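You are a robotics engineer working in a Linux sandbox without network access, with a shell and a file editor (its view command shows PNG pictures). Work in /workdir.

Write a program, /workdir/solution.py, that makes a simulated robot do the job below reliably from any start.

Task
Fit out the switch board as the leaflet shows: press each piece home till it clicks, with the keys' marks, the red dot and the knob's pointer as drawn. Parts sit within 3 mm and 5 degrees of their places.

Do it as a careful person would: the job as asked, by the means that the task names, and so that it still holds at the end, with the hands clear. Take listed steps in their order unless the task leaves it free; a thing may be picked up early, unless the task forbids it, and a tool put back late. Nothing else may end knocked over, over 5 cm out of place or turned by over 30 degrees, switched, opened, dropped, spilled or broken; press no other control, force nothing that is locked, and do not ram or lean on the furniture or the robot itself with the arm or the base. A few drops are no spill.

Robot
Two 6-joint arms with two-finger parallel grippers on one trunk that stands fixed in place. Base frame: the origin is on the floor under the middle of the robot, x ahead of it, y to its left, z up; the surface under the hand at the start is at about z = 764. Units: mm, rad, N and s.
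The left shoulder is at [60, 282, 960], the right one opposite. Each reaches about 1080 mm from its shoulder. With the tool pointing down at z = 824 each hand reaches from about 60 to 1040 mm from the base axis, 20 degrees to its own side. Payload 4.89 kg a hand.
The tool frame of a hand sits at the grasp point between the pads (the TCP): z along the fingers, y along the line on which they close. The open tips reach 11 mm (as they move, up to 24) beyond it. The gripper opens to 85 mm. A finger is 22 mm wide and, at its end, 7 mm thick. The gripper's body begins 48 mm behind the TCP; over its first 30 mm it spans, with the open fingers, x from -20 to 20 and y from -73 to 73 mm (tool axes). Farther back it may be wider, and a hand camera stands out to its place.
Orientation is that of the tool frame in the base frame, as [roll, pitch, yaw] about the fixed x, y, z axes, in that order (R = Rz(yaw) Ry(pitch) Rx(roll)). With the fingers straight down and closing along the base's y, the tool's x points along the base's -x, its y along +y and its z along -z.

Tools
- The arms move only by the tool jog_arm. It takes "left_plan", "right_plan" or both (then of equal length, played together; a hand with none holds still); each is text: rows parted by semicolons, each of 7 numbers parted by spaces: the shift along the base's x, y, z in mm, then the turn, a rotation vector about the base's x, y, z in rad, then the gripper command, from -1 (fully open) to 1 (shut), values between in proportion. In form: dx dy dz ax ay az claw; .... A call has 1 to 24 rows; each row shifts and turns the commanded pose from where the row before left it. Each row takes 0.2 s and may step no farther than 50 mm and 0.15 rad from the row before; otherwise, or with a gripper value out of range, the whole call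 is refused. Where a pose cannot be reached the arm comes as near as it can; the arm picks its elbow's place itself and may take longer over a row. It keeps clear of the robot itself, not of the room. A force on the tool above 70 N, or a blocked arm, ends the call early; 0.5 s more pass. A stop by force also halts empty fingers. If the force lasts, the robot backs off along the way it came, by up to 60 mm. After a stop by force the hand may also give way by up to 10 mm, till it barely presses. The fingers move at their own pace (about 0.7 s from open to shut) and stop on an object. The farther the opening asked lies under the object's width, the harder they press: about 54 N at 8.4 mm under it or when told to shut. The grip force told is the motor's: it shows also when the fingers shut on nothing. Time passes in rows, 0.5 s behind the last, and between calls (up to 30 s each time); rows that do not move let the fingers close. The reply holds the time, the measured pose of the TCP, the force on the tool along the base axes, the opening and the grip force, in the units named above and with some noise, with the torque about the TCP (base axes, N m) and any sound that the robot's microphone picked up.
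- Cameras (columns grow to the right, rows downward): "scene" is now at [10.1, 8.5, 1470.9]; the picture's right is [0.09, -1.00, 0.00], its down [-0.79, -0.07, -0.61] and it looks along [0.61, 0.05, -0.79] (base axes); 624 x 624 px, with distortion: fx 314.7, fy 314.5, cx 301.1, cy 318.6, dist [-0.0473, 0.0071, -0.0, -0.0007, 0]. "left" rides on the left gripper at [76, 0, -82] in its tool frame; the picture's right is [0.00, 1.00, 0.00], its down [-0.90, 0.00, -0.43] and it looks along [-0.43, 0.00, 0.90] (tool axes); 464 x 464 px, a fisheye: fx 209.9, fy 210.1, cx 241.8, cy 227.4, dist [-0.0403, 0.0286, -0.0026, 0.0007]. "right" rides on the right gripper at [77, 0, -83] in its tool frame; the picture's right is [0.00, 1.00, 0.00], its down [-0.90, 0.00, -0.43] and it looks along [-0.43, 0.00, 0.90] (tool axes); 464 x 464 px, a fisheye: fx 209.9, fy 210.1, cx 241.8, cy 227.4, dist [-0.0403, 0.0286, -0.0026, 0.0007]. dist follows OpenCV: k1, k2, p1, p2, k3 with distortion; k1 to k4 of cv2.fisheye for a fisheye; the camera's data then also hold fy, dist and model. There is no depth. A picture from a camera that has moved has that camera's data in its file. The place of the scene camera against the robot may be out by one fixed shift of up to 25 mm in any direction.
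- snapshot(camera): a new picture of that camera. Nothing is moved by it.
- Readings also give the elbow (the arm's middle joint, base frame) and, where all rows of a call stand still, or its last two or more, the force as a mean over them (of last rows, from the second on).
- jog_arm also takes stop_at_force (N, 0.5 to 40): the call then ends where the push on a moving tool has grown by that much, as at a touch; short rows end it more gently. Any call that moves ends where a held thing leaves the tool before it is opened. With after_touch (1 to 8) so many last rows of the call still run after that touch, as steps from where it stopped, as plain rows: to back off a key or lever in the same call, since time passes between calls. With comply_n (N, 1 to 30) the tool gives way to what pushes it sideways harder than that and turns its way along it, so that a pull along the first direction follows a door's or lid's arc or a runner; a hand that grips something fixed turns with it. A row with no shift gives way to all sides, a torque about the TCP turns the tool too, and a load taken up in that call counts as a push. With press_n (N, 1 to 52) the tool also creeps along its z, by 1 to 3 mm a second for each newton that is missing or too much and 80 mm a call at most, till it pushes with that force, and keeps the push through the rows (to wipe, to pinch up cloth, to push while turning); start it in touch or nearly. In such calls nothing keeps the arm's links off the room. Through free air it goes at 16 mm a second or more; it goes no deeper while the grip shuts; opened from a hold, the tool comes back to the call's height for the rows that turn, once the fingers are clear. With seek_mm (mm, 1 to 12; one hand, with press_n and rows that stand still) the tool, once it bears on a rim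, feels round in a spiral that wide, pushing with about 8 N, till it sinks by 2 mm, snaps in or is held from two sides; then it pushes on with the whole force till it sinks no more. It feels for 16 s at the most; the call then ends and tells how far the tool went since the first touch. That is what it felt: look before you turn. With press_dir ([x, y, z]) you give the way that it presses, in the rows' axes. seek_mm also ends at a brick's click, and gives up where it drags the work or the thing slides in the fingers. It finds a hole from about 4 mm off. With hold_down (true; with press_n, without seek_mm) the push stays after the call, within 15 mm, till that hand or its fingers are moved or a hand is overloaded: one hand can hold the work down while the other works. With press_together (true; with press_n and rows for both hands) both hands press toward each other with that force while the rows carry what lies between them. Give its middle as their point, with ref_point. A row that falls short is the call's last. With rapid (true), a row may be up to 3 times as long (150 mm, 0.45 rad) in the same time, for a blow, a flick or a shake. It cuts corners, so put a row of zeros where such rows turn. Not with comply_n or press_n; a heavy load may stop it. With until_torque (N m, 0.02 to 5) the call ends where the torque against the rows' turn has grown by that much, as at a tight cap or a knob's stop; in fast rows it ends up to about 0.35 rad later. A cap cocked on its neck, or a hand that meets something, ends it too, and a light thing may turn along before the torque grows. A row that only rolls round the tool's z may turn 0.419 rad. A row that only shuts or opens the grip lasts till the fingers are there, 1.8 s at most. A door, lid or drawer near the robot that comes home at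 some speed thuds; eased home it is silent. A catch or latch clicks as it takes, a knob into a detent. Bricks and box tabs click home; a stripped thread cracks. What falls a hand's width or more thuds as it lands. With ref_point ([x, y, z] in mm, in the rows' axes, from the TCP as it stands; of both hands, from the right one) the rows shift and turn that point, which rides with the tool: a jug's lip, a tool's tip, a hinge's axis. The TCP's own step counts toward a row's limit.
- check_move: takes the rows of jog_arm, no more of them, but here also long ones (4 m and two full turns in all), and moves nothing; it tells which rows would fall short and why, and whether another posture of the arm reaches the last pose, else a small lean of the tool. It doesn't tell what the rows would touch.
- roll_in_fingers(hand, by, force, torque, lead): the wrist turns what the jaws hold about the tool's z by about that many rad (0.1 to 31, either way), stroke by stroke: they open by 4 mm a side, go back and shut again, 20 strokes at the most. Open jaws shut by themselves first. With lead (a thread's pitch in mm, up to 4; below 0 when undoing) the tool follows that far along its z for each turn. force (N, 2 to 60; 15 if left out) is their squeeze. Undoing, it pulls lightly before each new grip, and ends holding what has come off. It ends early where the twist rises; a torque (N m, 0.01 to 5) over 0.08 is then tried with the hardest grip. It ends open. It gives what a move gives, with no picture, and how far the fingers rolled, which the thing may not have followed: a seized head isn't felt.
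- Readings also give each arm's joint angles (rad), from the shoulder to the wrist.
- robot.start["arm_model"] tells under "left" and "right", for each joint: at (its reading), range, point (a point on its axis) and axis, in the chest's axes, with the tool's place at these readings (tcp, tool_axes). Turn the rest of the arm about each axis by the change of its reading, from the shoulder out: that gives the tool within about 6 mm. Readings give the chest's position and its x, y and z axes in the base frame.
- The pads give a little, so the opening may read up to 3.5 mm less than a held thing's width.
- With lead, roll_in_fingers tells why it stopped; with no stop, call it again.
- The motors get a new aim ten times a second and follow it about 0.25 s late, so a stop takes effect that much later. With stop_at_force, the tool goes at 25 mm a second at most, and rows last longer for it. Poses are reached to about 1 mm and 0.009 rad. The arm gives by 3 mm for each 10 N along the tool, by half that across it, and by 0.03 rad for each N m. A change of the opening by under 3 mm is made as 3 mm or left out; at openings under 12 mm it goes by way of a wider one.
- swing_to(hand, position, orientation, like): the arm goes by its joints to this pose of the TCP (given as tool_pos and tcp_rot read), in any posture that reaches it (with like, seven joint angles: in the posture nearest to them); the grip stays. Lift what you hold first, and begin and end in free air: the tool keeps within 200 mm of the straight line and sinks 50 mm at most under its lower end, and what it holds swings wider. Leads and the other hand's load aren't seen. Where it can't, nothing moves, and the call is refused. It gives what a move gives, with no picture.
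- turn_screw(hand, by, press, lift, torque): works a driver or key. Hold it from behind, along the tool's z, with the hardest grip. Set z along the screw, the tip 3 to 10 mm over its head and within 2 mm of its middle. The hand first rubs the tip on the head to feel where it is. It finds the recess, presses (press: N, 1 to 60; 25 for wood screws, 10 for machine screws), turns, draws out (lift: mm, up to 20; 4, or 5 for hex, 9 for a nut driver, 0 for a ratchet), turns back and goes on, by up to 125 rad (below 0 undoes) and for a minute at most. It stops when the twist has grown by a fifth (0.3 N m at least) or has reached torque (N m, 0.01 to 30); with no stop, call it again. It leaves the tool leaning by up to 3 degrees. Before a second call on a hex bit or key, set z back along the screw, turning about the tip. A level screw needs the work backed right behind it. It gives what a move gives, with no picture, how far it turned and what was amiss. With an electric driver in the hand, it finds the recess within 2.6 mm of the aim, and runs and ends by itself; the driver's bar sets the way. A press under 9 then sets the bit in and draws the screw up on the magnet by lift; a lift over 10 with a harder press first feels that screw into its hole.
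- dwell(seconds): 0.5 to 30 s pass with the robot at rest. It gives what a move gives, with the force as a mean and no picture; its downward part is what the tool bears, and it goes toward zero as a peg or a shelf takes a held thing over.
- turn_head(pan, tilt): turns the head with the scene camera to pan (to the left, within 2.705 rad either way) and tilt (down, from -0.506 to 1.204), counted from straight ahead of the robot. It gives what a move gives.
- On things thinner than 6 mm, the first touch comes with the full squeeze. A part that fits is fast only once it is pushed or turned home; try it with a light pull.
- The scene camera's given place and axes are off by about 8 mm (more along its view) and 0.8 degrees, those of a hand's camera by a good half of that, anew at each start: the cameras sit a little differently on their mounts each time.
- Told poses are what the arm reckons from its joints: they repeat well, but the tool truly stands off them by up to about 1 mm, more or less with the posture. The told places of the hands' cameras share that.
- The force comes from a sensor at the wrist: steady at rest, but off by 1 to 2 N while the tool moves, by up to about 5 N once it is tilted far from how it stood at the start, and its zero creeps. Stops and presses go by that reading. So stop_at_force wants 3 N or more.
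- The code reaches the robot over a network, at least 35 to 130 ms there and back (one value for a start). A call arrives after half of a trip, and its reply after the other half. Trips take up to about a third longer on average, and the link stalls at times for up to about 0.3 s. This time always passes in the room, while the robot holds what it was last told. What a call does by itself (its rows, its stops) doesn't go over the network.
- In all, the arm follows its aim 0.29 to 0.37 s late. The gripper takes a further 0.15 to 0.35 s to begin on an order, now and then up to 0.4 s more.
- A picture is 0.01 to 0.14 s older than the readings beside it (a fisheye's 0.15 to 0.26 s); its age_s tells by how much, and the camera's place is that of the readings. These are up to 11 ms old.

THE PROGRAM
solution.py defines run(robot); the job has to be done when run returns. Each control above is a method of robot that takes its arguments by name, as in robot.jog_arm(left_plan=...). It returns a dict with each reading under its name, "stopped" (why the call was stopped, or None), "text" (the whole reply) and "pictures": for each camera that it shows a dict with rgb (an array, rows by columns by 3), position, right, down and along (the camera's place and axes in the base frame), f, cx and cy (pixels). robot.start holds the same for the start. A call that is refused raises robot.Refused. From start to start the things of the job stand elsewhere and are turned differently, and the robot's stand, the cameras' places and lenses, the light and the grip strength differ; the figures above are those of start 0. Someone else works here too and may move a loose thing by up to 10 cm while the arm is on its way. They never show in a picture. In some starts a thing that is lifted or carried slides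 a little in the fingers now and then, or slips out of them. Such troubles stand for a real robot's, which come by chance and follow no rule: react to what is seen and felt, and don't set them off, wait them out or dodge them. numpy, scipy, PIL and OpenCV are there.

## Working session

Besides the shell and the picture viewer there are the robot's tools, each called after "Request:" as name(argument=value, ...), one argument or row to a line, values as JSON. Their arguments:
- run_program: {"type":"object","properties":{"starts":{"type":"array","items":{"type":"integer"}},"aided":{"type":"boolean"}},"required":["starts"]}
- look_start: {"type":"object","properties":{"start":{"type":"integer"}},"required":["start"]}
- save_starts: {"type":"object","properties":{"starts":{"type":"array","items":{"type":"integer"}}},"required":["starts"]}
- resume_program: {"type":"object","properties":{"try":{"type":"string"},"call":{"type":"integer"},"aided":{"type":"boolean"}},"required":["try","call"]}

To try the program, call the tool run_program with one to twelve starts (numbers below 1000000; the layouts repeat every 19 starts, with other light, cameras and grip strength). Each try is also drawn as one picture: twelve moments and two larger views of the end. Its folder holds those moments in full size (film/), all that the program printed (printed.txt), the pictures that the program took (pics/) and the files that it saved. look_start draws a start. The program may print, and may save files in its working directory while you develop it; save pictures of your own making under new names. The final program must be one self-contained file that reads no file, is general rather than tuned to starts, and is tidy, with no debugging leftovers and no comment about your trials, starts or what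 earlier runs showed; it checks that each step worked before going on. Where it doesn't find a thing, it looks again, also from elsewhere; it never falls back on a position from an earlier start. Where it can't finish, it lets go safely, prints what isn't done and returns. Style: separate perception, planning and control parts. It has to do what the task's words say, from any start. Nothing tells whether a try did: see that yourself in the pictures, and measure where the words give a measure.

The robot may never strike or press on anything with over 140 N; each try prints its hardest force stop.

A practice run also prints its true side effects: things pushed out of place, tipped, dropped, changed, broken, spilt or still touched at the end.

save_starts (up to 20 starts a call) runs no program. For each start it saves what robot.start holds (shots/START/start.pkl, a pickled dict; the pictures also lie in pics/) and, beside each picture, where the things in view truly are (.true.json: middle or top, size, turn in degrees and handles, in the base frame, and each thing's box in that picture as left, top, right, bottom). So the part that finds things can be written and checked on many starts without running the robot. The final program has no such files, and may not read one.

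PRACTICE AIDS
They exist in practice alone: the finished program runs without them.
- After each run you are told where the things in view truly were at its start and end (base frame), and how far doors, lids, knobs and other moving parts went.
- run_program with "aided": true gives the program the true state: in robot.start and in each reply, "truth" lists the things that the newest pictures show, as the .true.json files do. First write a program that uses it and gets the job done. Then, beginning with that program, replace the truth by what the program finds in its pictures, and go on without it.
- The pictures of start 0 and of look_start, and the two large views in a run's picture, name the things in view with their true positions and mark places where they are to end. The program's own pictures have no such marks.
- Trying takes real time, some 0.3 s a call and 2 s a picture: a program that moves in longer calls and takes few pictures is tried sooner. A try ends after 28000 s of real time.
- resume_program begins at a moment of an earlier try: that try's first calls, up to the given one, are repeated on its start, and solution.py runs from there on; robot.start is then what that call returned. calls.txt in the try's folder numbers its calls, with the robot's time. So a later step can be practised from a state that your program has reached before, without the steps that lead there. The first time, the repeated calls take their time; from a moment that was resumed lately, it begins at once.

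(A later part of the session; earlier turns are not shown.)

```bash
cd /workdir && awk '/ATTEMPT china/,/==== china/' runs/012_start49/trace.txt | cut -c1-175 | grep -v track_board; echo; awk '/ATTEMPT china/,/==== china/' runs/012_start38/trace.txt | cut -c1-175 | grep -v track_board | head -40; echo; awk '/ATTEMPT night/,/==== night/' runs/012_start49/trace.txt | cut -c1-175| grep -v track_board
```

```text
[ 499 #282] ATTEMPT china fuse
[ 499 #282] pick china fuse [533.7 102.7 782.5] L cost2.15 w44/58 firm0.49 skew0.00 lean1.64 toollean0.02 at[527.7 103.3 797.9] (0.3s)
[ 506 #287] find_parts :
        china fuse [532.9 102.7 783.1] tilt90 yaw-99 m1934 f1.88 s0.63 l0.02 k0.00 ERR[-0.1  0.7  0.1] t0 y0 (0.4s)
[ 506 #287] pick china fuse [532.9 102.7 783.1] L cost2.06 w44/58 firm0.53 skew0.00 lean1.57 toollean0.00 at[528.4 103.4 796.9] (0.2s)
[ 512 #291] refine [0.1 0.3 0. ] [-0.  -0.   0.1] ERR[-0.   1.   0.1] t0 y0 (0.1s)
[ 517 #293] feel left touch=False off [0.3 0.1 0.1] F[ 0.   0.9 -0.1] (0.0s)
[ 520 #294] shut left gap 43.9 F[0.2 1.  0.1] (0.0s)
[ 534 #302] find_held china fuse [402.1   7.2 862.1] tilt43 yaw0 m833 f1.19 s0.66 l0.00 k0.00 ERR[0.1 0.2 0.1] t-2 y0 slid [0.4 0.1 0. ] [-0.2  1.7  0. ] (0.2s)
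[ 539 #304] feel right touch=False off [0.5 0.1 0.4] F[0.2 0.  0.6] (0.0s)
[ 540 #305] shut right gap 14.0 F[ 0.2 -1.4 -0.1] (0.0s)
[ 544 #307] hand_over to right (0.7s)
[ 551 #310] lookout [  0.  140.4  79. ]
[ 556 #314] find_held china fuse [605.9 109.7 871.6] tilt0 yaw-0 m100 f0.20 s0.56 l0.10 k0.31 ERR[ 0.9 -0.3  0.6] t-1 y-0 slid [-0.8  0.2 -1. ] [ 0.2 -0.7  0.8] (0.2s)
[ 556 #314] line_up home [606.5 107.  843.7] lean 0.5 (0.7s)
[ 560 #316] feel right touch=True off [ 0.4  0.  13.6] F[0.3 0.4 0.4] (0.0s)
[ 562 #317] call ['heard: snap'] None (0.0s)
[ 562 #317] press 24 {'comply_n': 3} [607.  107.1 844.5] F[-1.9 -2.4 19.1] gap14.0 (0.0s)
[ 564 #318] press 2 {} [607.1 107.1 844.5] F[0.3 0.5 0.4] gap14.0 (0.0s)
[ 569 #323] find_seated china fuse [606.4 107.7 816.9] tilt0 yaw-0 m-188 f-0.41 s0.48 l0.00 k0.00 ERR[ 0.4 -0.3  1.9] t0 y-1 off [-0.   0.1  1.8] (0.1s)
[ 580 #329] feel right touch=True off [ 0.4  0.  18.5] F[0.7 0.5 1.7] (0.0s)
[ 582 #330] press 24 {'comply_n': 6} [606.8 107.7 857.5] F[-4.4 -3.7 25.3] gap0.0 (0.0s)
[ 584 #331] press 33 {'comply_n': 6} [606.9 107.7 857.5] F[-2.8 -1.2 31.4] gap0.0 (0.0s)
[ 585 #332] press 42 {'comply_n': 6} [606.9 107.7 857.5] F[-5.1 -3.4 41.8] gap0.0 (0.0s)
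[ 587 #333] press 52 {'comply_n': 6} [606.9 107.6 857.4] F[-4.8 -2.7 53. ] gap0.0 (0.0s)
[ 589 #334] press 2 {} [605.3 105.9 857.6] F[1.3 1.8 3.2] gap0.0 (0.0s)
[ 590 #335] push_in PUSHED (0.0s)
[ 599 #338] lookout [ -48.  -131.9   79. ]
[ 606 #342] find_seated china fuse [605.9 108.9 815.1] tilt0 yaw1 m231 f0.48 s0.59 l0.08 k0.00 ERR[-0.1  0.9  0.1] t0 y-0 off [ 0.1 -0.   0.9] (0.1s)
[ 606 #342] fill ======== china fuse None (4.5s)

[ 540 #296] ATTEMPT china fuse
[ 540 #296] pick china fuse [587.3  38.  783.5] L cost2.01 w44/58 firm0.60 skew0.00 lean1.57 toollean0.00 at[587.3  38.  797.3] (0.3s)
[ 554 #303] find_parts :
        fan regulator [619.5 -52.7 791.8] tilt0 yaw102 m4551 f1.68 s0.83 l0.00 k0.32 ERR[-0.5  0.3  0.8] t0 y0 (0.9s)
[ 554 #303] SETBACK it is not where it was [587.3  38.  783.5]
[ 571 #314] find_parts :
        fan regulator [620.  -53.1 790.4] tilt1 yaw103 m3589 f1.57 s0.75 l0.00 k0.23 ERR[-0.  -0.1 -0.6] t1 y1
        china fuse [587.3  38.4 783.6] tilt90 yaw-171 m2166 f1.86 s0.68 l0.02 k0.14 ERR[-0.7  0.4  0.6] t-0 y0 (1.3s)
[ 571 #314] ATTEMPT china fuse
[ 571 #314] pick china fuse [587.3  38.4 783.6] L cost2.01 w44/58 firm0.60 skew0.00 lean1.57 toollean0.00 at[587.3  38.4 797.4] (0.3s)
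[ 579 #318] find_parts :
        fan regulator [619.7 -52.7 791.6] tilt0 yaw102 m4227 f1.68 s0.76 l0.00 k0.32 ERR[-0.3  0.3  0.6] t0 y0
        china fuse [588.2  38.6 786.3] tilt67 yaw5 m1488 f1.84 s0.52 l0.06 k-0.04 ERR[0.2 0.6 3.3] t-23 y0 !!! (0.9s)
[ 579 #318] pick china fuse [588.2  38.6 786.3] L cost2.27 w44/58 firm0.53 skew0.00 lean1.17 toollean0.21 at[584.6  36.8 804. ] (0.4s)
[ 585 #322] refine [-1.4  3.5 -1.8] [154.7  22.7  17.4] ERR[-0.4 -0.2  0.6] t0 y0 (0.1s)
[ 585 #322] pick china fuse [587.6  37.8 783.6] L cost2.00 w44/58 firm0.60 skew0.00 lean1.57 toollean0.00 at[587.6  37.8 797.4] (0.2s)
[ 590 #326] refine [ 0.1 -0.  -0. ] [-0. -0. -0.] ERR[-0.3 -0.2  0.6] t0 y0 (0.1s)
[ 596 #328] feel left touch=False off [-0.2  0.4 -0.4] F[-0.5 -0.1  0. ] (0.0s)
[ 598 #329] shut left gap 44.0 F[-0.1  0.   0.2] (0.0s)
[ 614 #338] find_held china fuse [502.9   7.1 863.3] tilt43 yaw-21 m1105 f1.61 s0.61 l0.00 k0.00 ERR[-0.1  0.1  1.3] t-2 y0 slid [ 0.5  0.4 -0.5] [-0.5  1.8 -0.2] (0.2s)
[ 621 #340] feel right touch=False off [ 0.1  0.1 -0.3] F[-1.9 -3.   0.4] (0.0s)
[ 622 #341] shut right gap 14.5 F[-2.6 -4.1  0.5] (0.0s)
[ 626 #343] hand_over to right (0.8s)
[ 633 #346] lookout [  0.  140.4  79. ]
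[ 637 #350] find_held china fuse [705.7 107.7 866.3] tilt2 yaw-0 m154 f0.30 s0.53 l0.02 k0.16 ERR[-0.3 -0.3  1.3] t1 y-0 slid [-0.2  0.3  4.7] [ 1.3 -0.7  0.6] (0.2s)
[ 637 #350] line_up home [706.2 108.7 848.6] lean 1.4 (0.9s)
[ 643 #352] feel right touch=True off [ 0.5 -0.1  2.5] F[ 0.4 -0.4  0.9] (0.0s)
[ 645 #353] call ['heard: snap'] None (0.0s)
[ 645 #353] press 24 {'comply_n': 6} [706.3 108.3 849.5] F[-3.9 -3.7 22.5] gap14.0 (0.0s)
[ 646 #354] press 2 {} [706.3 108.3 849.5] F[ 0.7 -0.1  0.3] gap14.0 (0.0s)
[ 651 #359] find_seated china fuse [706.4 107.8 817.2] tilt0 yaw0 m-136 f-0.33 s0.44 l0.01 k0.00 ERR[-0.6 -0.2  2.2] t0 y-1 off [ 0.  -0.1  2.1] (0.1s)
[ 669 #366] feel right touch=True off [ 0.4  0.3 17.9] F[ 1.3 -0.3  0.9] (0.0s)
[ 671 #367] press 24 {'comply_n': 6} [706.7 108.1 857.1] F[-3.1 -3.7 23.9] gap0.0 (0.0s)
[ 672 #368] press 33 {'comply_n': 6} [706.7 108.1 857.1] F[-2.  -4.3 32.8] gap0.0 (0.0s)
[ 674 #369] press 42 {'comply_n': 6} [706.7 108.  857. ] F[-3.3 -3.6 41.7] gap0.0 (0.0s)
[ 676 #370] press 52 {'comply_n': 6} [706.8 108.1 857. ] F[-3.5 -4.7 51.6] gap0.0 (0.0s)
[ 677 #371] press 2 {} [705.9 107.5 857.1] F[2.9 0.6 2.7] gap0.0 (0.0s)
[ 679 #372] push_in PUSHED (0.1s)
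[ 688 #375] lookout [ -48.  -131.9   79. ]
[ 695 #379] find_seated china fuse [705.8 108.1 815.7] tilt0 yaw0 m377 f0.70 s0.65 l0.05 k0.00 ERR[-1.2  0.1  0.7] t0 y-1 off [ 0.  -0.   0.9] (0.1s)

[ 766 #430] ATTEMPT night lamp
[ 766 #430] pick night lamp [ 825.5 -228.8  780.3] R cost5.38 w34/40 firm0.65 skew0.00 lean1.01 toollean0.25 at[ 825.  -228.5  800.9] (1.2s)
[ 778 #435] find_parts :
        night lamp [ 826.4 -228.9  780.7] tilt75 yaw158 m1024 f0.84 s0.77 l0.00 k0.00 ERR[ 0.4 -0.9  1.7] t-0 y0 (0.1s)
[ 778 #435] pick night lamp [ 826.4 -228.9  780.7] R cost5.58 w34/40 firm0.65 skew0.00 lean1.06 toollean0.26 at[ 822.9 -225.4  799.4] (1.1s)
[ 784 #439] refine [-0.1  0.2 -0.5] [ 2.1 -1.5 -0.6] ERR[ 0.3 -0.7  1.1] t-0 y0 (0.0s)
[ 790 #441] feel right touch=False off [ 0.8 -0.3 -0.3] F[-0.4  1.1  0.5] (0.0s)
[ 791 #442] shut right gap 34.1 F[0.2 1.5 0.7] (0.0s)
[ 795 #444] SETBACK the other hand cannot take it None
[ 806 #447] feel right touch=True off [ 0.4  0.1 45.8] F[1.4 1.2 2.3] (0.0s)
[ 810 #450] lay_down at [417.1 -39.7 777.3] (0.1s)
[ 834 #465] find_parts :
        night lamp [415.8 -39.6 777.2] tilt87 yaw-38 m1595 f1.41 s0.71 l0.00 k0.00 ERR[ 0.8 -0.6  1.2] t-1 y0 (0.3s)
[ 834 #465] ATTEMPT night lamp
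[ 834 #465] pick night lamp [415.8 -39.6 777.2] R cost2.37 w34/48 firm0.98 skew0.00 lean1.57 toollean0.06 at[409.1 -39.1 792.7] (7.1s)
[ 846 #469] find_parts :
        night lamp [415.6 -39.6 777.6] tilt90 yaw20 m1409 f1.32 s0.66 l0.00 k0.00 ERR[ 0.6 -0.6  1.6] t2 y0 (0.1s)
[ 846 #469] pick night lamp [415.6 -39.6 777.6] R cost2.32 w34/48 firm0.98 skew0.00 lean1.57 toollean0.00 at[409.6 -39.7 793.3] (4.6s)
[ 856 #473] refine [-0.1 -0.  -0. ] [0.  0.  0.1] ERR[ 0.5 -0.6  1.5] t2 y0 (0.0s)
[ 861 #475] feel right touch=False off [-0.2  0.4 -0.4] F[0.3 0.5 1.6] (0.0s)
[ 863 #476] shut right gap 34.1 F[0.2 0.5 2.1] (0.0s)
[ 877 #484] find_held night lamp [401.7   9.7 869.6] tilt42 yaw90 m331 f0.44 s0.64 l0.00 k0.00 ERR[0.7 0.7 0.6] t-1 y0 slid [-1.9 -0.   1.3] [-0.3 -3.3  0.3] (0.2s)
[ 882 #486] feel left touch=False off [ 0.2 -1.1  0.6] F[2.5 0.5 0.4] (0.0s)
[ 884 #487] shut left gap 25.2 F[ 2.7  3.3 -0.1] (0.0s)
[ 887 #489] hand_over to left (0.8s)
[ 896 #492] lookout [  -0.1 -140.3   91.2]
[ 900 #496] find_held night lamp [607.6 -55.4 888.7] tilt2 yaw0 m950 f1.32 s0.58 l0.00 k0.00 ERR[1.6 0.6 0.7] t2 y0 slid [ 0.2  0.7 -0. ] [ 0.4 -2.1  0.2] (0.2s)
[ 900 #496] line_up home [606.3 -56.3 855.4] lean 2.4 (0.8s)
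[ 905 #498] feel left touch=True off [ 0.5 -0.7 10.8] F[ 0.5 -0.6 -2.1] (0.0s)
[ 907 #499] press 24 {'comply_n': 3} [606.6 -56.9 858.2] F[-2.9  0.6 16.5] gap25.2 (0.0s)
[ 908 #500] call ['heard: snap'] None (0.0s)
[ 908 #500] press 24 {'comply_n': 6} [606.8 -56.9 856.8] F[-3.5  1.7 22.6] gap25.2 (0.0s)
[ 910 #501] press 2 {} [606.8 -56.8 856.8] F[ 1.1 -2.7  0.6] gap25.2 (0.0s)
[ 915 #506] find_seated night lamp [607.1 -55.2 844. ] tilt1 yaw0 m922 f1.33 s0.57 l0.00 k0.00 ERR[1.1 1.8 0. ] t-1 y0 off [ 0.  -0.3  0.7] (0.1s)
[ 915 #506] fill ======== night lamp None (19.9s)
```

```bash
cd /workdir && cat runs/012_start*/trace.txt | grep -E "find_held|find_seated" | grep -vE "piano|bell" | sed -E 's/\[[^]]*\] //; s/\[[^]]*\] //' | cut -c1-150; grep -h '!!!' runs/012_start*/trace.txt | cut -c1-150 | sort | uniq | head -20
```

```text
find_held pilot lamp tilt43 yaw-117 m191 f0.41 s0.67 l0.00 k0.00 ERR[-0.2 -0.5  1.1] t-2 y0 slid [-1.2 -0.2  0.2] [ 0.1 -1.6 -0.1] (0.2s)
find_held pilot lamp tilt0 yaw-89 m181 f0.44 s0.66 l0.00 k0.00 ERR[-0.5 -0.1  1.4] t-1 y0 slid [ 0.4 -0.3 -0.3] [-0.   0.6 -0.1] (0.1s)
find_seated pilot lamp tilt0 yaw0 m459 f1.12 s0.58 l0.00 k0.00 ERR[-0.4  0.6  1.6] t0 y0 off [ 0.1 -0.   0.9] (0.0s)
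find_held china fuse tilt43 yaw-21 m1105 f1.61 s0.61 l0.00 k0.00 ERR[-0.1  0.1  1.3] t-2 y0 slid [ 0.5  0.4 -0.5] [-0.5  1.8 -0.2] (0.2s)
find_held china fuse tilt2 yaw-0 m154 f0.30 s0.53 l0.02 k0.16 ERR[-0.3 -0.3  1.3] t1 y-0 slid [-0.2  0.3  4.7] [ 1.3 -0.7  0.6] (0.2s)
find_seated china fuse tilt0 yaw0 m-136 f-0.33 s0.44 l0.01 k0.00 ERR[-0.6 -0.2  2.2] t0 y-1 off [ 0.  -0.1  2.1] (0.1s)
find_seated china fuse tilt0 yaw0 m377 f0.70 s0.65 l0.05 k0.00 ERR[-1.2  0.1  0.7] t0 y-1 off [ 0.  -0.   0.9] (0.1s)
find_held pilot lamp tilt47 yaw-85 m274 f0.60 s0.72 l0.00 k0.00 ERR[-0.4 -0.8  0.3] t-3 y0 slid [-1.3 -0.1 -0.2] [-0.  -1.9 -0.6] (0.1s)
find_held pilot lamp tilt2 yaw-90 m10 f0.03 s0.62 l0.00 k0.00 ERR[ 0.  -0.4  0.2] t0 y0 slid [0.4 0.2 0.4] [-0.5  1.9 -0.1] (0.2s)
find_seated pilot lamp tilt0 yaw0 m320 f0.75 s0.61 l0.00 k0.00 ERR[-0.2 -0.3  1.1] t0 y0 off [ 0.  -0.1  0.7] (0.1s)
find_held china fuse tilt38 yaw-20 m1016 f1.48 s0.66 l0.00 k0.00 ERR[-1.5 -0.9  0.2] t-1 y0 slid [1.5 0.3 1.1] [1.2 7.2 0.9] (0.2s)
find_held china fuse tilt2 yaw-1 m267 f0.44 s0.65 l0.01 k0.26 ERR[-0.7 -0.6  0.8] t1 y-1 slid [ 0.1  0.3 -0.2] [1.9 0.5 0.6] (0.2s)
find_seated china fuse tilt0 yaw0 m-26 f-0.06 s0.50 l0.00 k0.00 ERR[ 0.  -0.1  1.1] t0 y-1 off [0.  0.1 1.6] (0.1s)
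find_seated china fuse tilt0 yaw-0 m353 f0.64 s0.63 l0.01 k0.00 ERR[-0.8 -0.3 -0.1] t0 y-1 off [-0.   0.1  0.7] (0.1s)
find_held two-pin socket tilt0 yaw179 m3726 f1.53 s0.84 l0.04 k0.29 ERR[0.1 0.3 0.7] t0 y-1 slid [-0.1  0.1 -0.3] [-0.1  0.   0.2] (0.2s)
find_seated two-pin socket tilt0 yaw1 m4531 f1.86 s0.80 l0.00 k0.32 ERR[-0.6 -0.2  0.1] t0 y-0 off [-0.1  0.   0.4] (0.1s)
find_held fan regulator tilt2 yaw-0 m958 f0.71 s0.60 l0.02 k0.26 ERR[-0.1 -0.2  1.1] t1 y-0 slid [ 0.7 -0.1 -1.4] [0.6 2.  0.4] (0.3s)
find_seated fan regulator tilt0 yaw0 m3002 f1.65 s0.66 l0.00 k0.33 ERR[0.2 0.1 0.8] t0 y0 off [ 0.1 -0.1  0.4] (0.2s)
find_held fan knob tilt3 yaw-0 m67 f0.12 s0.65 l0.00 k0.12 ERR[-0.5  0.7  0.4] t1 y-1 slid [-0.4  0.   1.2] [-0.4  2.6  0.2] (0.2s)
find_seated fan knob tilt0 yaw0 m-113 f-0.17 s0.64 l0.01 k0.30 ERR[-0.3  0.1  0.3] t0 y-2 off [ 0.  -0.   0.1] (0.1s)
find_held pilot lamp tilt8 yaw-0 m-8 f-0.02 s0.61 l0.03 k0.00 ERR[0.3 1.  1. ] t1 y0 slid [ 0.1  1.5 -0.1] [-2.5  7.9  0.4] (0.1s)
find_held pilot lamp tilt3 yaw1 m13 f0.03 s0.66 l0.00 k0.00 ERR[1.  1.3 0.1] t-1 y0 slid [0.  0.2 0.5] [-1.9 -2.9  0.2] (0.2s)
find_seated pilot lamp tilt0 yaw0 m375 f0.81 s0.68 l0.00 k0.00 ERR[0.2 0.9 1. ] t0 y0 off [ 0.1 -0.1  0.9] (0.0s)
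find_held china fuse tilt43 yaw0 m833 f1.19 s0.66 l0.00 k0.00 ERR[0.1 0.2 0.1] t-2 y0 slid [0.4 0.1 0. ] [-0.2  1.7  0. ] (0.2s)
find_held china fuse tilt0 yaw-0 m100 f0.20 s0.56 l0.10 k0.31 ERR[ 0.9 -0.3  0.6] t-1 y-0 slid [-0.8  0.2 -1. ] [ 0.2 -0.7  0.8] (0.2s)
find_seated china fuse tilt0 yaw-0 m-188 f-0.41 s0.48 l0.00 k0.00 ERR[ 0.4 -0.3  1.9] t0 y-1 off [-0.   0.1  1.8] (0.1s)
find_seated china fuse tilt0 yaw1 m231 f0.48 s0.59 l0.08 k0.00 ERR[-0.1  0.9  0.1] t0 y-0 off [ 0.1 -0.   0.9] (0.1s)
find_held two-pin socket tilt0 yaw1 m1205 f0.62 s0.70 l0.04 k0.37 ERR[0.9 0.  0.7] t0 y1 slid [-0.6  0.1  0.9] [ 0.1 -0.3  0.1] (0.2s)
find_seated two-pin socket tilt0 yaw-0 m4811 f1.91 s0.78 l0.00 k0.38 ERR[ 0.2 -0.5  0.6] t0 y-0 off [ 0.1 -0.1  0.2] (0.1s)
find_held fan regulator tilt0 yaw1 m1628 f1.07 s0.65 l0.01 k0.38 ERR[ 0.9 -0.   1.8] t0 y0 slid [ 0.4 -0.  -0.4] [-0.2  0.2 -0.6] (0.3s)
find_seated fan regulator tilt0 yaw-0 m3399 f1.74 s0.70 l0.00 k0.39 ERR[ 0.5 -0.4  0.8] t0 y-0 off [-0.   0.3 -0.2] (0.1s)
find_held fan knob tilt2 yaw-0 m18 f0.04 s0.56 l0.00 k0.12 ERR[ 1.2 -0.5 -0. ] t2 y-1 slid [-0.4  0.2  0.7] [-0.2  2.2  0.1] (0.2s)
find_seated fan knob tilt0 yaw-0 m-43 f-0.07 s0.60 l0.05 k0.31 ERR[ 0.6 -0.1  0.7] t0 y-1 off [ 0.2  0.1 -0.2] (0.1s)
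find_held night lamp tilt42 yaw90 m331 f0.44 s0.64 l0.00 k0.00 ERR[0.7 0.7 0.6] t-1 y0 slid [-1.9 -0.   1.3] [-0.3 -3.3  0.3] (0.2s)
find_held night lamp tilt2 yaw0 m950 f1.32 s0.58 l0.00 k0.00 ERR[1.6 0.6 0.7] t2 y0 slid [ 0.2  0.7 -0. ] [ 0.4 -2.1  0.2] (0.2s)
find_seated night lamp tilt1 yaw0 m922 f1.33 s0.57 l0.00 k0.00 ERR[1.1 1.8 0. ] t-1 y0 off [ 0.  -0.3  0.7] (0.1s)
        china fuse [467.    9.9 777. ] tilt64 yaw-71 m998 f1.74 s0.40 l0.16 k-0.18 ERR[-2.  -1.1 -3. ] t-5 y0 !!!
        china fuse [467.4  10.5 780.6] tilt76 yaw110 m1566 f1.75 s0.55 l0.01 k0.00 ERR[-0.6 -0.5  0.6] t6 y0 !!! (0.7s)
        china fuse [588.2  38.6 786.3] tilt67 yaw5 m1488 f1.84 s0.52 l0.06 k-0.04 ERR[0.2 0.6 3.3] t-23 y0 !!! (0.9s)
[ 269 #148] find_held piano switch [501.9   5.9 863. ] tilt26 yaw179 m940 f0.95 s0.47 l0.01 k0.37 ERR[-0.1 -1.1  0. ] t-14 y0 !!! slid [-2.   0.   1.9
[ 459 #256] refine [-0.1 -0.5  0.1] [-5.8 -0.  -1.8] ERR[-0.1  0.7  1.2] t6 y0 !!! (0.0s)
[ 464 #260] refine [ 0.4 -0.1 -0.6] [-1.2 -1.2 -2.6] ERR[0.3 0.7 0.6] t7 y0 !!! (0.0s)
[ 583 #335] refine [-0.1  0.  -0.4] [ 0.6 -0.7  0.1] ERR[-0.8 -0.4  0.3] t5 y0 !!! (0.1s)
```

```bash
cd /workdir && wc -l src/*.py hooks.py dev.py && cat ed.py build.sh
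```

```text
   242 src/a_geometry.py
   169 src/b_shapes.py
   384 src/c_perception.py
   387 src/c_search.py
    94 src/d_kinematics.py
   401 src/e_planning.py
   626 src/f_control.py
    97 hooks.py
    55 dev.py
  2455 total
def sub(f,a,b,n=1):
    s=open(f).read(); assert s.count(a)>=1,(f,a); open(f,'w').write(s.replace(a,b) if n==0 else s.replace(a,b,n))
def cut(f,a,b,new=''):
    s=open(f).read(); i=s.index(a); j=s.index(b,i) if b else len(s); open(f,'w').write(s[:i]+new+s[j:])
A,B,C,CS,D,EP,F='src/a_geometry.py src/b_shapes.py src/c_perception.py src/c_search.py src/d_kinematics.py src/e_planning.py src/f_control.py'.split()
#!/bin/sh
# ./build.sh [dev]
cd /workdir; cat src/[a-f]*.py > solution.py
[ "$1" = dev ] && cat hooks.py $2 >> solution.py
python3 -c "import ast;ast.parse(open('solution.py').read())"; wc -l solution.py
```

```bash
cd /workdir && cat src/a_geometry.py src/b_shapes.py
```

```text
"""Fit out the switch board as its leaflet shows.

The file has five parts: geometry, the shapes of the things, perception,
planning and control.  Lengths are in mm, angles in rad, forces in N.  A pose
is a 4 x 4 matrix in the robot's base frame unless its name says otherwise.
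"""
import itertools
from dataclasses import dataclass
from functools import cached_property, lru_cache

import cv2
import numpy as np
from scipy import ndimage
from scipy.optimize import least_squares
from scipy.spatial import ConvexHull
from scipy.spatial.transform import Rotation

# =============================================================================
# Geometry
# =============================================================================

X, Y, Z = np.eye(3)


def unit(v):
    v = np.asarray(v, float)
    return v / np.maximum(np.linalg.norm(v, axis=-1, keepdims=True), 1e-12)


def turn(vector):
    """The rotation matrix of a rotation vector."""
    return cv2.Rodrigues(np.asarray(vector, float))[0]


def turn_vector(matrix):
    return Rotation.from_matrix(matrix).as_rotvec()


def pose(rotation=None, position=(0, 0, 0)):
    out = np.eye(4)
    if rotation is not None:
        out[:3, :3] = rotation
    out[:3, 3] = position
    return out


def inverse(p):
    return pose(p[:3, :3].T, -p[:3, :3].T @ p[:3, 3])


def apply(p, points):
    return np.asarray(points, float) @ p[:3, :3].T + p[:3, 3]


def shifted(p, shift):
    return pose(p[:3, :3], p[:3, 3] + shift)


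def nudged(p, step):
    """A pose shifted by step[:3] and turned about its own origin by step[3:]."""
    return pose(turn(step[3:]) @ p[:3, :3], p[:3, 3] + step[:3])


def offset_between(a, b):
    """The step that nudges pose a onto pose b."""
    return np.r_[b[:3, 3] - a[:3, 3], turn_vector(b[:3, :3] @ a[:3, :3].T)]


def distance_between(a, b):
    """How far two poses lie apart, and the angle between them."""
    step = offset_between(a, b)
    return np.linalg.norm(step[:3]), np.linalg.norm(step[3:])


def frame(y, z):
    """The rotation with a given z axis and its y axis as near as can be to a given one."""
    x = unit(np.cross(y, z))
    return np.c_[x, np.cross(unit(z), x), unit(z)]


def wrap(angle):
    return (angle + np.pi) % (2 * np.pi) - np.pi


def angle_between(a, b):
    return float(np.arccos(np.clip(unit(a) @ unit(b), -1, 1)))


def levelling(direction, onto=Z):
    """The shortest rotation that brings a direction onto another."""
    axis = np.cross(unit(direction), onto)
    if np.linalg.norm(axis) < 1e-6:
        axis = np.cross(onto, X if abs(onto[0]) < 0.9 else Y)
    return turn(unit(axis) * angle_between(direction, onto))


def triangle_points(a, b, c, spacing):
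    """Evenly spread points on a triangle."""
    area = np.linalg.norm(np.cross(b - a, c - a)) / 2
    count = max(1, int(round(area / spacing ** 2)))
    k = np.arange(count)
    s, t = np.sqrt((k + 0.5) / count), (k * 0.618034 + 0.5) % 1
    return a + s[:, None] * ((b - a) * (1 - t[:, None]) + (c - a) * t[:, None]), area / count


class Solid:
    """The convex hull of some points, rounded off by a radius, in one colour."""

    def __init__(self, points, colour, radius=0.0):
        self.points = np.asarray(points, float)
        self.colour, self.radius = colour, radius
        self.hull = ConvexHull(self.points)
        self.planes = np.unique(self.hull.equations.round(5) + 0.0, axis=0)
        self.planes[:, 3] -= radius
        self.rim = None

    def edge_samples(self, spacing):
        """Rows of point, direction and the normals of the two faces that meet there."""
        hull, rows = self.hull, []
        for a, neighbours in enumerate(hull.neighbors):
            for corner, b in enumerate(neighbours):
                na, nb = hull.equations[a, :3], hull.equations[b, :3]
                if a < b and na @ nb < 0.99995:
                    p, q = self.points[np.delete(hull.simplices[a], corner)]
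                    length = np.linalg.norm(q - p)
                    count = max(1, int(round(length / spacing))) if length > 0.5 else 0
                    rows += [[p + (k + 0.5) / count * (q - p), (q - p) / length, na, nb] for k in range(count)]
        return np.array(rows)

    def surface_samples(self, spacing):
        """Points on the faces, their normals and the area that each stands for."""
        points, normals, areas = [], [], []
        for simplex, plane in zip(self.hull.simplices, self.hull.equations):
            spread, area = triangle_points(*self.points[simplex], spacing)
            points.append(spread + self.radius * plane[:3])
            normals.append(np.tile(plane[:3], (len(spread), 1)))
            areas.append(np.full(len(spread), area))
        return np.vstack(points), np.vstack(normals), np.concatenate(areas)


def box(xs, ys, zs, colour, radius=0.0):
    """A box; each extent is a (low, high) pair or a width about zero."""
    spans = [(-s / 2, s / 2) if np.isscalar(s) else s for s in (xs, ys, zs)]
    spans = [(low + radius, high - radius) for low, high in spans]
    return Solid(list(itertools.product(*spans)), colour, radius)


def lathe(profile, colour, centre=(0, 0), sides=20):
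    """A convex round body about z, from (radius, z) pairs."""
    angles = np.arange(sides) * 2 * np.pi / sides
    grow = 2 / (1 + np.cos(np.pi / sides))
    return Solid([(centre[0] + grow * r * np.cos(a), centre[1] + grow * r * np.sin(a), z)
                  for r, z in profile for a in angles], colour)


class Shape:
    """A rigid union of solids, with samples of its edges and its surface."""

    def __init__(self, solids, spacing=2.0):
        self.solids, self.spacing = solids, spacing
        self.planes = np.vstack([s.planes for s in solids]).astype(np.float32)
        self.first_plane = np.cumsum([0] + [len(s.planes) for s in solids[:-1]])
        self.colours = np.array([s.colour for s in solids])
        corners = np.vstack([s.points + s.radius * d for s in solids for d in np.r_[np.eye(3), -np.eye(3)]])
        self.corners = corners[ConvexHull(corners).vertices]
        self.centre = (corners.min(0) + corners.max(0)) / 2
        self.reach = np.linalg.norm(corners - self.centre, axis=1).max()

    @cached_property
    def edges(self):
        """Edge samples, the solid that each belongs to and its rounding."""
        edges = [s.edge_samples(self.spacing) for s in self.solids]
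        owner = np.concatenate([np.full(len(e), i) for i, e in enumerate(edges)])
        return np.vstack(edges), owner, np.array([s.radius for s in self.solids])[owner]

    @cached_property
    def surface(self):
        """Points on the outer surface, their normals, areas and solids."""
        faces = [s.surface_samples(self.spacing) for s in self.solids]
        owner = np.concatenate([np.full(len(f[0]), i) for i, f in enumerate(faces)])
        points, normals, areas = (np.concatenate([f[k] for f in faces]) for k in range(3))
        outer = self.depth_inside(points + 0.03 * normals) < 0
        return points[outer], normals[outer], areas[outer], owner[outer]

    @cached_property
    def skin(self):
        """Points on the faces and the edges."""
        samples, _, radius = self.edges
        return np.vstack([self.surface[0], samples[:, 0] + radius[:, None] * unit(samples[:, 2] + samples[:, 3])])

    def depth_inside(self, points):
        """How deep points lie in the shape; negative outside."""
        outside = points @ self.planes[:, :3].T + self.planes[:, 3]
        return -np.maximum.reduceat(outside, self.first_plane, axis=1).min(axis=1)

    def crossings(self, points, eye, margin):
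        """Where the line from each point (0) to the eye (1) enters and leaves each solid."""
        normals = self.planes[:, :3].T
        start = points.astype(np.float32) @ normals + (self.planes[:, 3] - np.float32(margin))
        slope = (eye - points).astype(np.float32) @ normals
        slope[np.abs(slope) < 1e-6] = 1e-6
        at = -start / slope
        return (np.maximum.reduceat(np.where(slope < 0, at, -9), self.first_plane, axis=1),
                np.minimum.reduceat(np.where(slope > 0, at, 1), self.first_plane, axis=1))

    def hides(self, points, eye, owner=None, margin=-0.15):
        """Whether the shape stands between each point and the eye."""
        enter, leave = self.crossings(points, eye, margin)
        hit = np.maximum(enter, 0) < leave
        if owner is not None:
            hit[np.arange(len(points)), owner] = False
        return hit.any(axis=1)

    def colour_along(self, points, eye):
        """The colour that the eye sees toward each point, or -1 where it looks past the shape."""
        enter, leave = self.crossings(points, eye, 0.0)
        nearness = np.where(enter < leave, leave, -np.inf)
        return np.where(np.isfinite(nearness.max(1)), self.colours[nearness.argmax(1)], -1)

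    def visible_edges(self, eye):
        """Edge samples seen from an eye: points, outward normals across the line of sight, outline flags."""
        samples, owner, radius = self.edges
        points, along, na, nb = samples.transpose(1, 0, 2)
        sight = unit(eye - points)
        facing_a, facing_b = (na * sight).sum(1), (nb * sight).sum(1)
        outline = (facing_a > 0) != (facing_b > 0)
        crease = (np.minimum(facing_a, facing_b) > 0.25) & ((na * nb).sum(1) < 0.5) & (radius < 1.6)
        index = np.flatnonzero((outline | crease) & (np.abs((along * sight).sum(1)) < 0.93))
        middle = unit(na + nb)[index]
        out = unit(np.cross(along[index], sight[index]))
        out *= np.where((out * middle).sum(1) < 0, -1, 1)[:, None]
        points = points[index] + radius[index, None] * np.where(outline[index, None], out, middle)
        seen = ~self.hides(points, eye, owner[index])
        return points[seen], along[index][seen], out[seen], outline[index][seen]

    def visible_surface(self, eye):
        """Surface samples seen from an eye: points, colours and the area that each shows."""
        points, normals, areas, owner = self.surface
        facing = (normals * unit(eye - points)).sum(1)
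        index = np.flatnonzero(facing > 0.05)
        index = index[~self.hides(points[index], eye, owner[index])]
        return points[index], self.colours[owner[index]], (areas * facing)[index]


# =============================================================================
# The things of the job
# =============================================================================

(WHITE, DARK, BLUE, CREAM, RED, CHROME, GREY, BRASS, GREEN, MINT,
 WOOD, WALNUT, CLOTH, PLATE, PIT) = range(15)
UNKNOWN = -1

# How each colour looks from deep shade to glare, and how much its two hue values scatter.
PALETTE = {
    WHITE: (0.018, 0.024, [(60, 56, 48), (101, 97, 87), (166, 166, 157), (207, 208, 198), (280, 281, 277)]),
    DARK: (0.045, 0.05, [(4, 2, 1), (10, 6, 4), (20, 16, 12), (32, 31, 30), (100, 99, 97)]),
    BLUE: (0.12, 0.09, [(10, 16, 27), (21, 36, 62), (47, 82, 133), (85, 107, 146), (130, 147, 178)]),
    CREAM: (0.018, 0.028, [(47, 37, 23), (80, 69, 51), (147, 139, 115), (183, 175, 147),
                           (220, 211, 186), (290, 285, 270)]),
    RED: (0.17, 0.06, [(54, 11, 5), (87, 18, 13), (140, 35, 30), (163, 63, 59), (200, 125, 122)]),
    CHROME: (0.08, 0.09, [(33, 20, 7), (75, 58, 43), (105, 99, 92), (181, 173, 169)]),
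    GREY: (0.018, 0.02, [(36, 33, 27), (85, 85, 81), (116, 120, 116), (151, 155, 153), (185, 189, 188)]),
    BRASS: (0.06, 0.18, [(46, 31, 6), (73, 59, 22), (144, 120, 58), (178, 160, 88)]),
    GREEN: (0.13, 0.055, [(17, 28, 10), (33, 73, 36), (55, 131, 71), (69, 140, 82), (105, 159, 116)]),
    MINT: (0.05, 0.03, [(50, 68, 43), (73, 112, 74), (120, 181, 126), (158, 211, 166)]),
    WOOD: (0.02, 0.035, [(42, 30, 19), (80, 61, 42), (120, 92, 64), (150, 119, 87)]),
    WALNUT: (0.036, 0.055, [(28, 16, 6), (51, 35, 22), (77, 56, 41), (122, 98, 81)]),
    CLOTH: (0.011, 0.013, [(75, 64, 61), (121, 108, 105), (161, 149, 146), (235, 221, 219)]),
    PLATE: (0.009, 0.015, [(105, 99, 79), (163, 157, 131), (232, 226, 199), (262, 257, 232)]),
    PIT: (0.022, 0.04, [(30, 27, 18), (65, 60, 47), (151, 145, 121)])}
# The usual look of the large surfaces, and how well each tells the colour of the light.
MIDDLE_TONES = {WOOD: ((114, 87, 60), 0.3), WALNUT: ((88.5, 65, 48), 0.03), CLOTH: ((174.3, 160.7, 158.5), 1.0),
                PLATE: ((186, 179.3, 151.3), 0.6)}

# The board's frame lies in the middle of its cover plate: x toward the keys'
# row, y to the left.  Heights of the surfaces around it, in that frame:
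TABLE_LEVEL, WOOD_LEVEL, TRAY_LEVEL = -48.0, -40.0, -34.0
TABLE_HEIGHT = 764.0


def wedge(section, width, colour):
    """A prism along y with a given (x, z) section."""
    return Solid([(x, y, z) for x, z in section for y in (-width / 2, width / 2)], colour)


def disc(radius, level, colour, centre):
    return lathe([(radius, level), (radius, level + 0.05)], colour, centre, 12)


def rocker_switch(colour, mark):
    return [box(38, 19, (-16, 0), DARK, 0.8), box(44, 24, (0, 11), colour, 0.8),
            wedge([(-17, 11), (-17, 12.2), (0, 13.2), (0, 11)], 17, colour),
            wedge([(17, 11), (16.6, 17.8), (0, 13.2), (0, 11)], 17, colour), mark]


@dataclass(eq=False)
class Kind:
    """A sort of part.  Its frame sits on its seating face, turned as the leaflet shows it."""
    name: str
    shape: Shape
    symmetry: int            # how many turns about z look alike; 0 if all do
    depth: float = 16.0      # how far it goes from first touching its seat
    round: bool = False
    marks: int = 0           # how many of its solids, from the last, are marks on a face


KEY = Kind("piano switch", Shape(rocker_switch(WHITE, box((-14.2, -9.2), 11, (12.7, 12.75), RED))), 1, marks=1)
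BELL = Kind("bell push", Shape(rocker_switch(BLUE, disc(5, 13, WHITE, (-9, 0)))), 1, marks=1)
FUSE = Kind("china fuse", Shape([
    box(36, 16, (-16, 0), CREAM, 0.3), box(44, 22, (0, 5.3), CREAM, 0.8), box(33.5, 13, (3, 20.6), CREAM, 2.5),
    box((18, 18.2), 8, (-13, -4), BRASS), box((-18.2, -18), 8, (-13, -4), BRASS)]), 2, marks=2)
PILOT = Kind("pilot lamp", Shape([
    lathe([(7.2, -16), (9, -13), (9, 0)], DARK), lathe([(12.3, 0), (12.3, 3.3)], CHROME),
    lathe([(10.5, 3), (10.5, 11), (8.8, 16), (5.1, 19.2), (1, 19.9)], RED)]), 0, round=True)
REGULATOR = Kind("fan regulator", Shape([
    box(40, 40, (-16, 0), DARK, 0.5), box(46, 46, (0, 11), GREY, 0.5),
    box(5, 8, (11, 22), BRASS), disc(2.3, 11, RED, (17.8, 0))]), 1, marks=1)
SOCKET = Kind("two-pin socket", Shape([
    box(36, 40, (-16, 0), DARK, 0.5), box(46, 46, (0, 17), WHITE, 0.5),
    disc(2.8, 17, DARK, (0, 9.5)), disc(2.8, 17, DARK, (0, -9.5))]), 2, marks=2)
KNOB = Kind("fan knob", Shape([
    lathe([(13.1, 0), (11.9, 17.5)], DARK), box((0.5, 11.9), 3.5, (17.9, 17.95), WHITE)]), 1, 11.0, round=True, marks=1)
NIGHT = Kind("night lamp", Shape([
    box(24, 34, (0, 18), GREEN, 2), lathe([(7, 18), (11.3, 23), (13.3, 30), (11.3, 38), (6.5, 44)], MINT),
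    *[lathe([(1, -15), (2.4, -12), (2.4, 0)], BRASS, (0, y), 10) for y in (-9.5, 9.5)]]), 2, 15.0)
KINDS = (KEY, BELL, PILOT, FUSE, SOCKET, REGULATOR, KNOB, NIGHT)


@dataclass(eq=False)
class Seat:
    """A place on the board, with the length and width of its opening."""
    kind: Kind
    position: tuple
    opening: tuple = None
    carrier: Kind = None


# In the order of the leaflet's steps.
SEATS = [Seat(KEY, (36, y, 0), (38.7, 19.7)) for y in (80, 40, 0, -40)] + [
    Seat(BELL, (36, -80, 0), (38.7, 19.7)),
    Seat(PILOT, (-36, 48, 0), (18.6, 18.6)), Seat(FUSE, (-36, 88, 0), (36.7, 16.7)),
    Seat(SOCKET, (-36, -76, 0), (36.7, 40.7)), Seat(REGULATOR, (-36, -6, 0), (40.7, 40.7)),
    Seat(KNOB, (-36, -6, 11), carrier=REGULATOR), Seat(NIGHT, (-36, -76, 17), carrier=SOCKET)]


def opening_of(seat):
    (x, y, _), (length, width) = seat.position, seat.opening
    if seat.kind.symmetry == 0:
        return lathe([(length / 2, 0), (length / 2, 0.05)], PIT, (x, y))
    return box((x - length / 2, x + length / 2), (y - width / 2, y + width / 2), (0, 0.05), PIT)


COVER = Shape([box(146, 226, (-0.05, 0), PLATE)] + [opening_of(s) for s in SEATS if s.opening], 4.0)

# What the parts stand on and between, from the lowest to the highest.
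FURNITURE = [box(330, 700, (TABLE_LEVEL, WOOD_LEVEL), WOOD),
             box((-127, 110), (160, 320), (WOOD_LEVEL, TRAY_LEVEL), WALNUT),
             box((-54, 16), (-320, -170), (WOOD_LEVEL, TRAY_LEVEL), WALNUT),
             box((60, 100), (-275, -215), (WOOD_LEVEL, -24), WALNUT),
             *[box(sorted((58 * i, 90 * i)), sorted((88 * j, 131 * j)), (WOOD_LEVEL, -28), WALNUT)
               for i in (-1, 1) for j in (-1, 1)],
             box(156, 236, (WOOD_LEVEL, -0.1), WALNUT)]

FIXTURE, BOX = Shape(FURNITURE), Shape(FURNITURE[-1:])
TABLE_TOP = box((-410, 370), 1000, (TABLE_LEVEL - 150, TABLE_LEVEL), CLOTH)
GROUND = Shape([box(2000, 2000, (-200, TABLE_LEVEL), CLOTH), *FURNITURE])
# The leaflet leans on a stand behind the board.  Its shape has a margin all round.
LEAFLET_WIDTH = 420.0
LEAFLET = Shape([wedge([(189, TABLE_LEVEL), (320, 220), (350, 220), (410, TABLE_LEVEL)], LEAFLET_WIDTH + 26, UNKNOWN)])
# Beside the parts board lie tools and cloths, which the hands had better keep away from.
SIDELINES = Shape([box(700, ys, (TABLE_LEVEL, 25), CLOTH) for ys in ((-900, -400), (400, 900))])

CAMERA_IN_TOOL = np.array([76.0, 0.0, -82.0])


def finger_reach(gap):
    """How far the finger tips stand beyond the tool's point at an opening."""
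    return np.sqrt(57.5 ** 2 - (gap / 2 - 5.6) ** 2) - 33.3


@lru_cache(maxsize=None)
def hand_shape(gap):
    """The gripper in its tool frame, at an opening in whole mm."""
    half, tip = gap / 2, finger_reach(gap)
    elbow = -87 + 14 * (1 - gap / 85)
    sections = [(11, [(half, tip), (half + 7, tip), (half + 12, tip - 8), (half + 14, tip - 38), (half, tip - 38)]),
                (14, [(half + 1, tip - 38), (half + 15, tip - 36), (half + 31, tip - 46), (half + 31, tip - 56),
                      (half + 2, tip - 50)]),
                (19.5, [(7, -76), (17, -83), (half + 14, tip - 47), (half + 8, tip - 38), (half + 1, tip - 43)]),
                (14, [(half + 19, tip - 51), (half + 32, tip - 51), (69, elbow - 5), (38, elbow - 5)])]
    solids = [Solid([(x, side * y, z) for y, z in section for x in (-width, width)], DARK)
              for width, section in sections for side in (-1, 1)]
    palm = Solid([(i * x, j * y, z) for x, y, z in ((20, 28, -48), (22, 40, -72), (32, 40, -97))
                  for i in (-1, 1) for j in (-1, 1)], DARK)
    return Shape(solids + [palm], 4.0)


WRIST = Shape([lathe([(42, -280), (42, -95)], DARK, sides=10), box((30, 94), 48, (-116, -78), DARK),
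               box((-58, -30), 60, (-122, -78), DARK)], 12.0)


@lru_cache(maxsize=None)
def hand_points(gap):
    """Points all over the gripper, its camera and the wrist, at an opening in whole mm."""
    gripper = hand_shape(gap)
    near = gripper.skin[:, 2] > finger_reach(gap) - 25
    return np.vstack([gripper.skin[near], gripper.skin[~near][::4], gripper.corners, WRIST.skin]).astype(np.float32)


def whole(gap):
    return int(round(np.clip(gap, 0, 85)))
```

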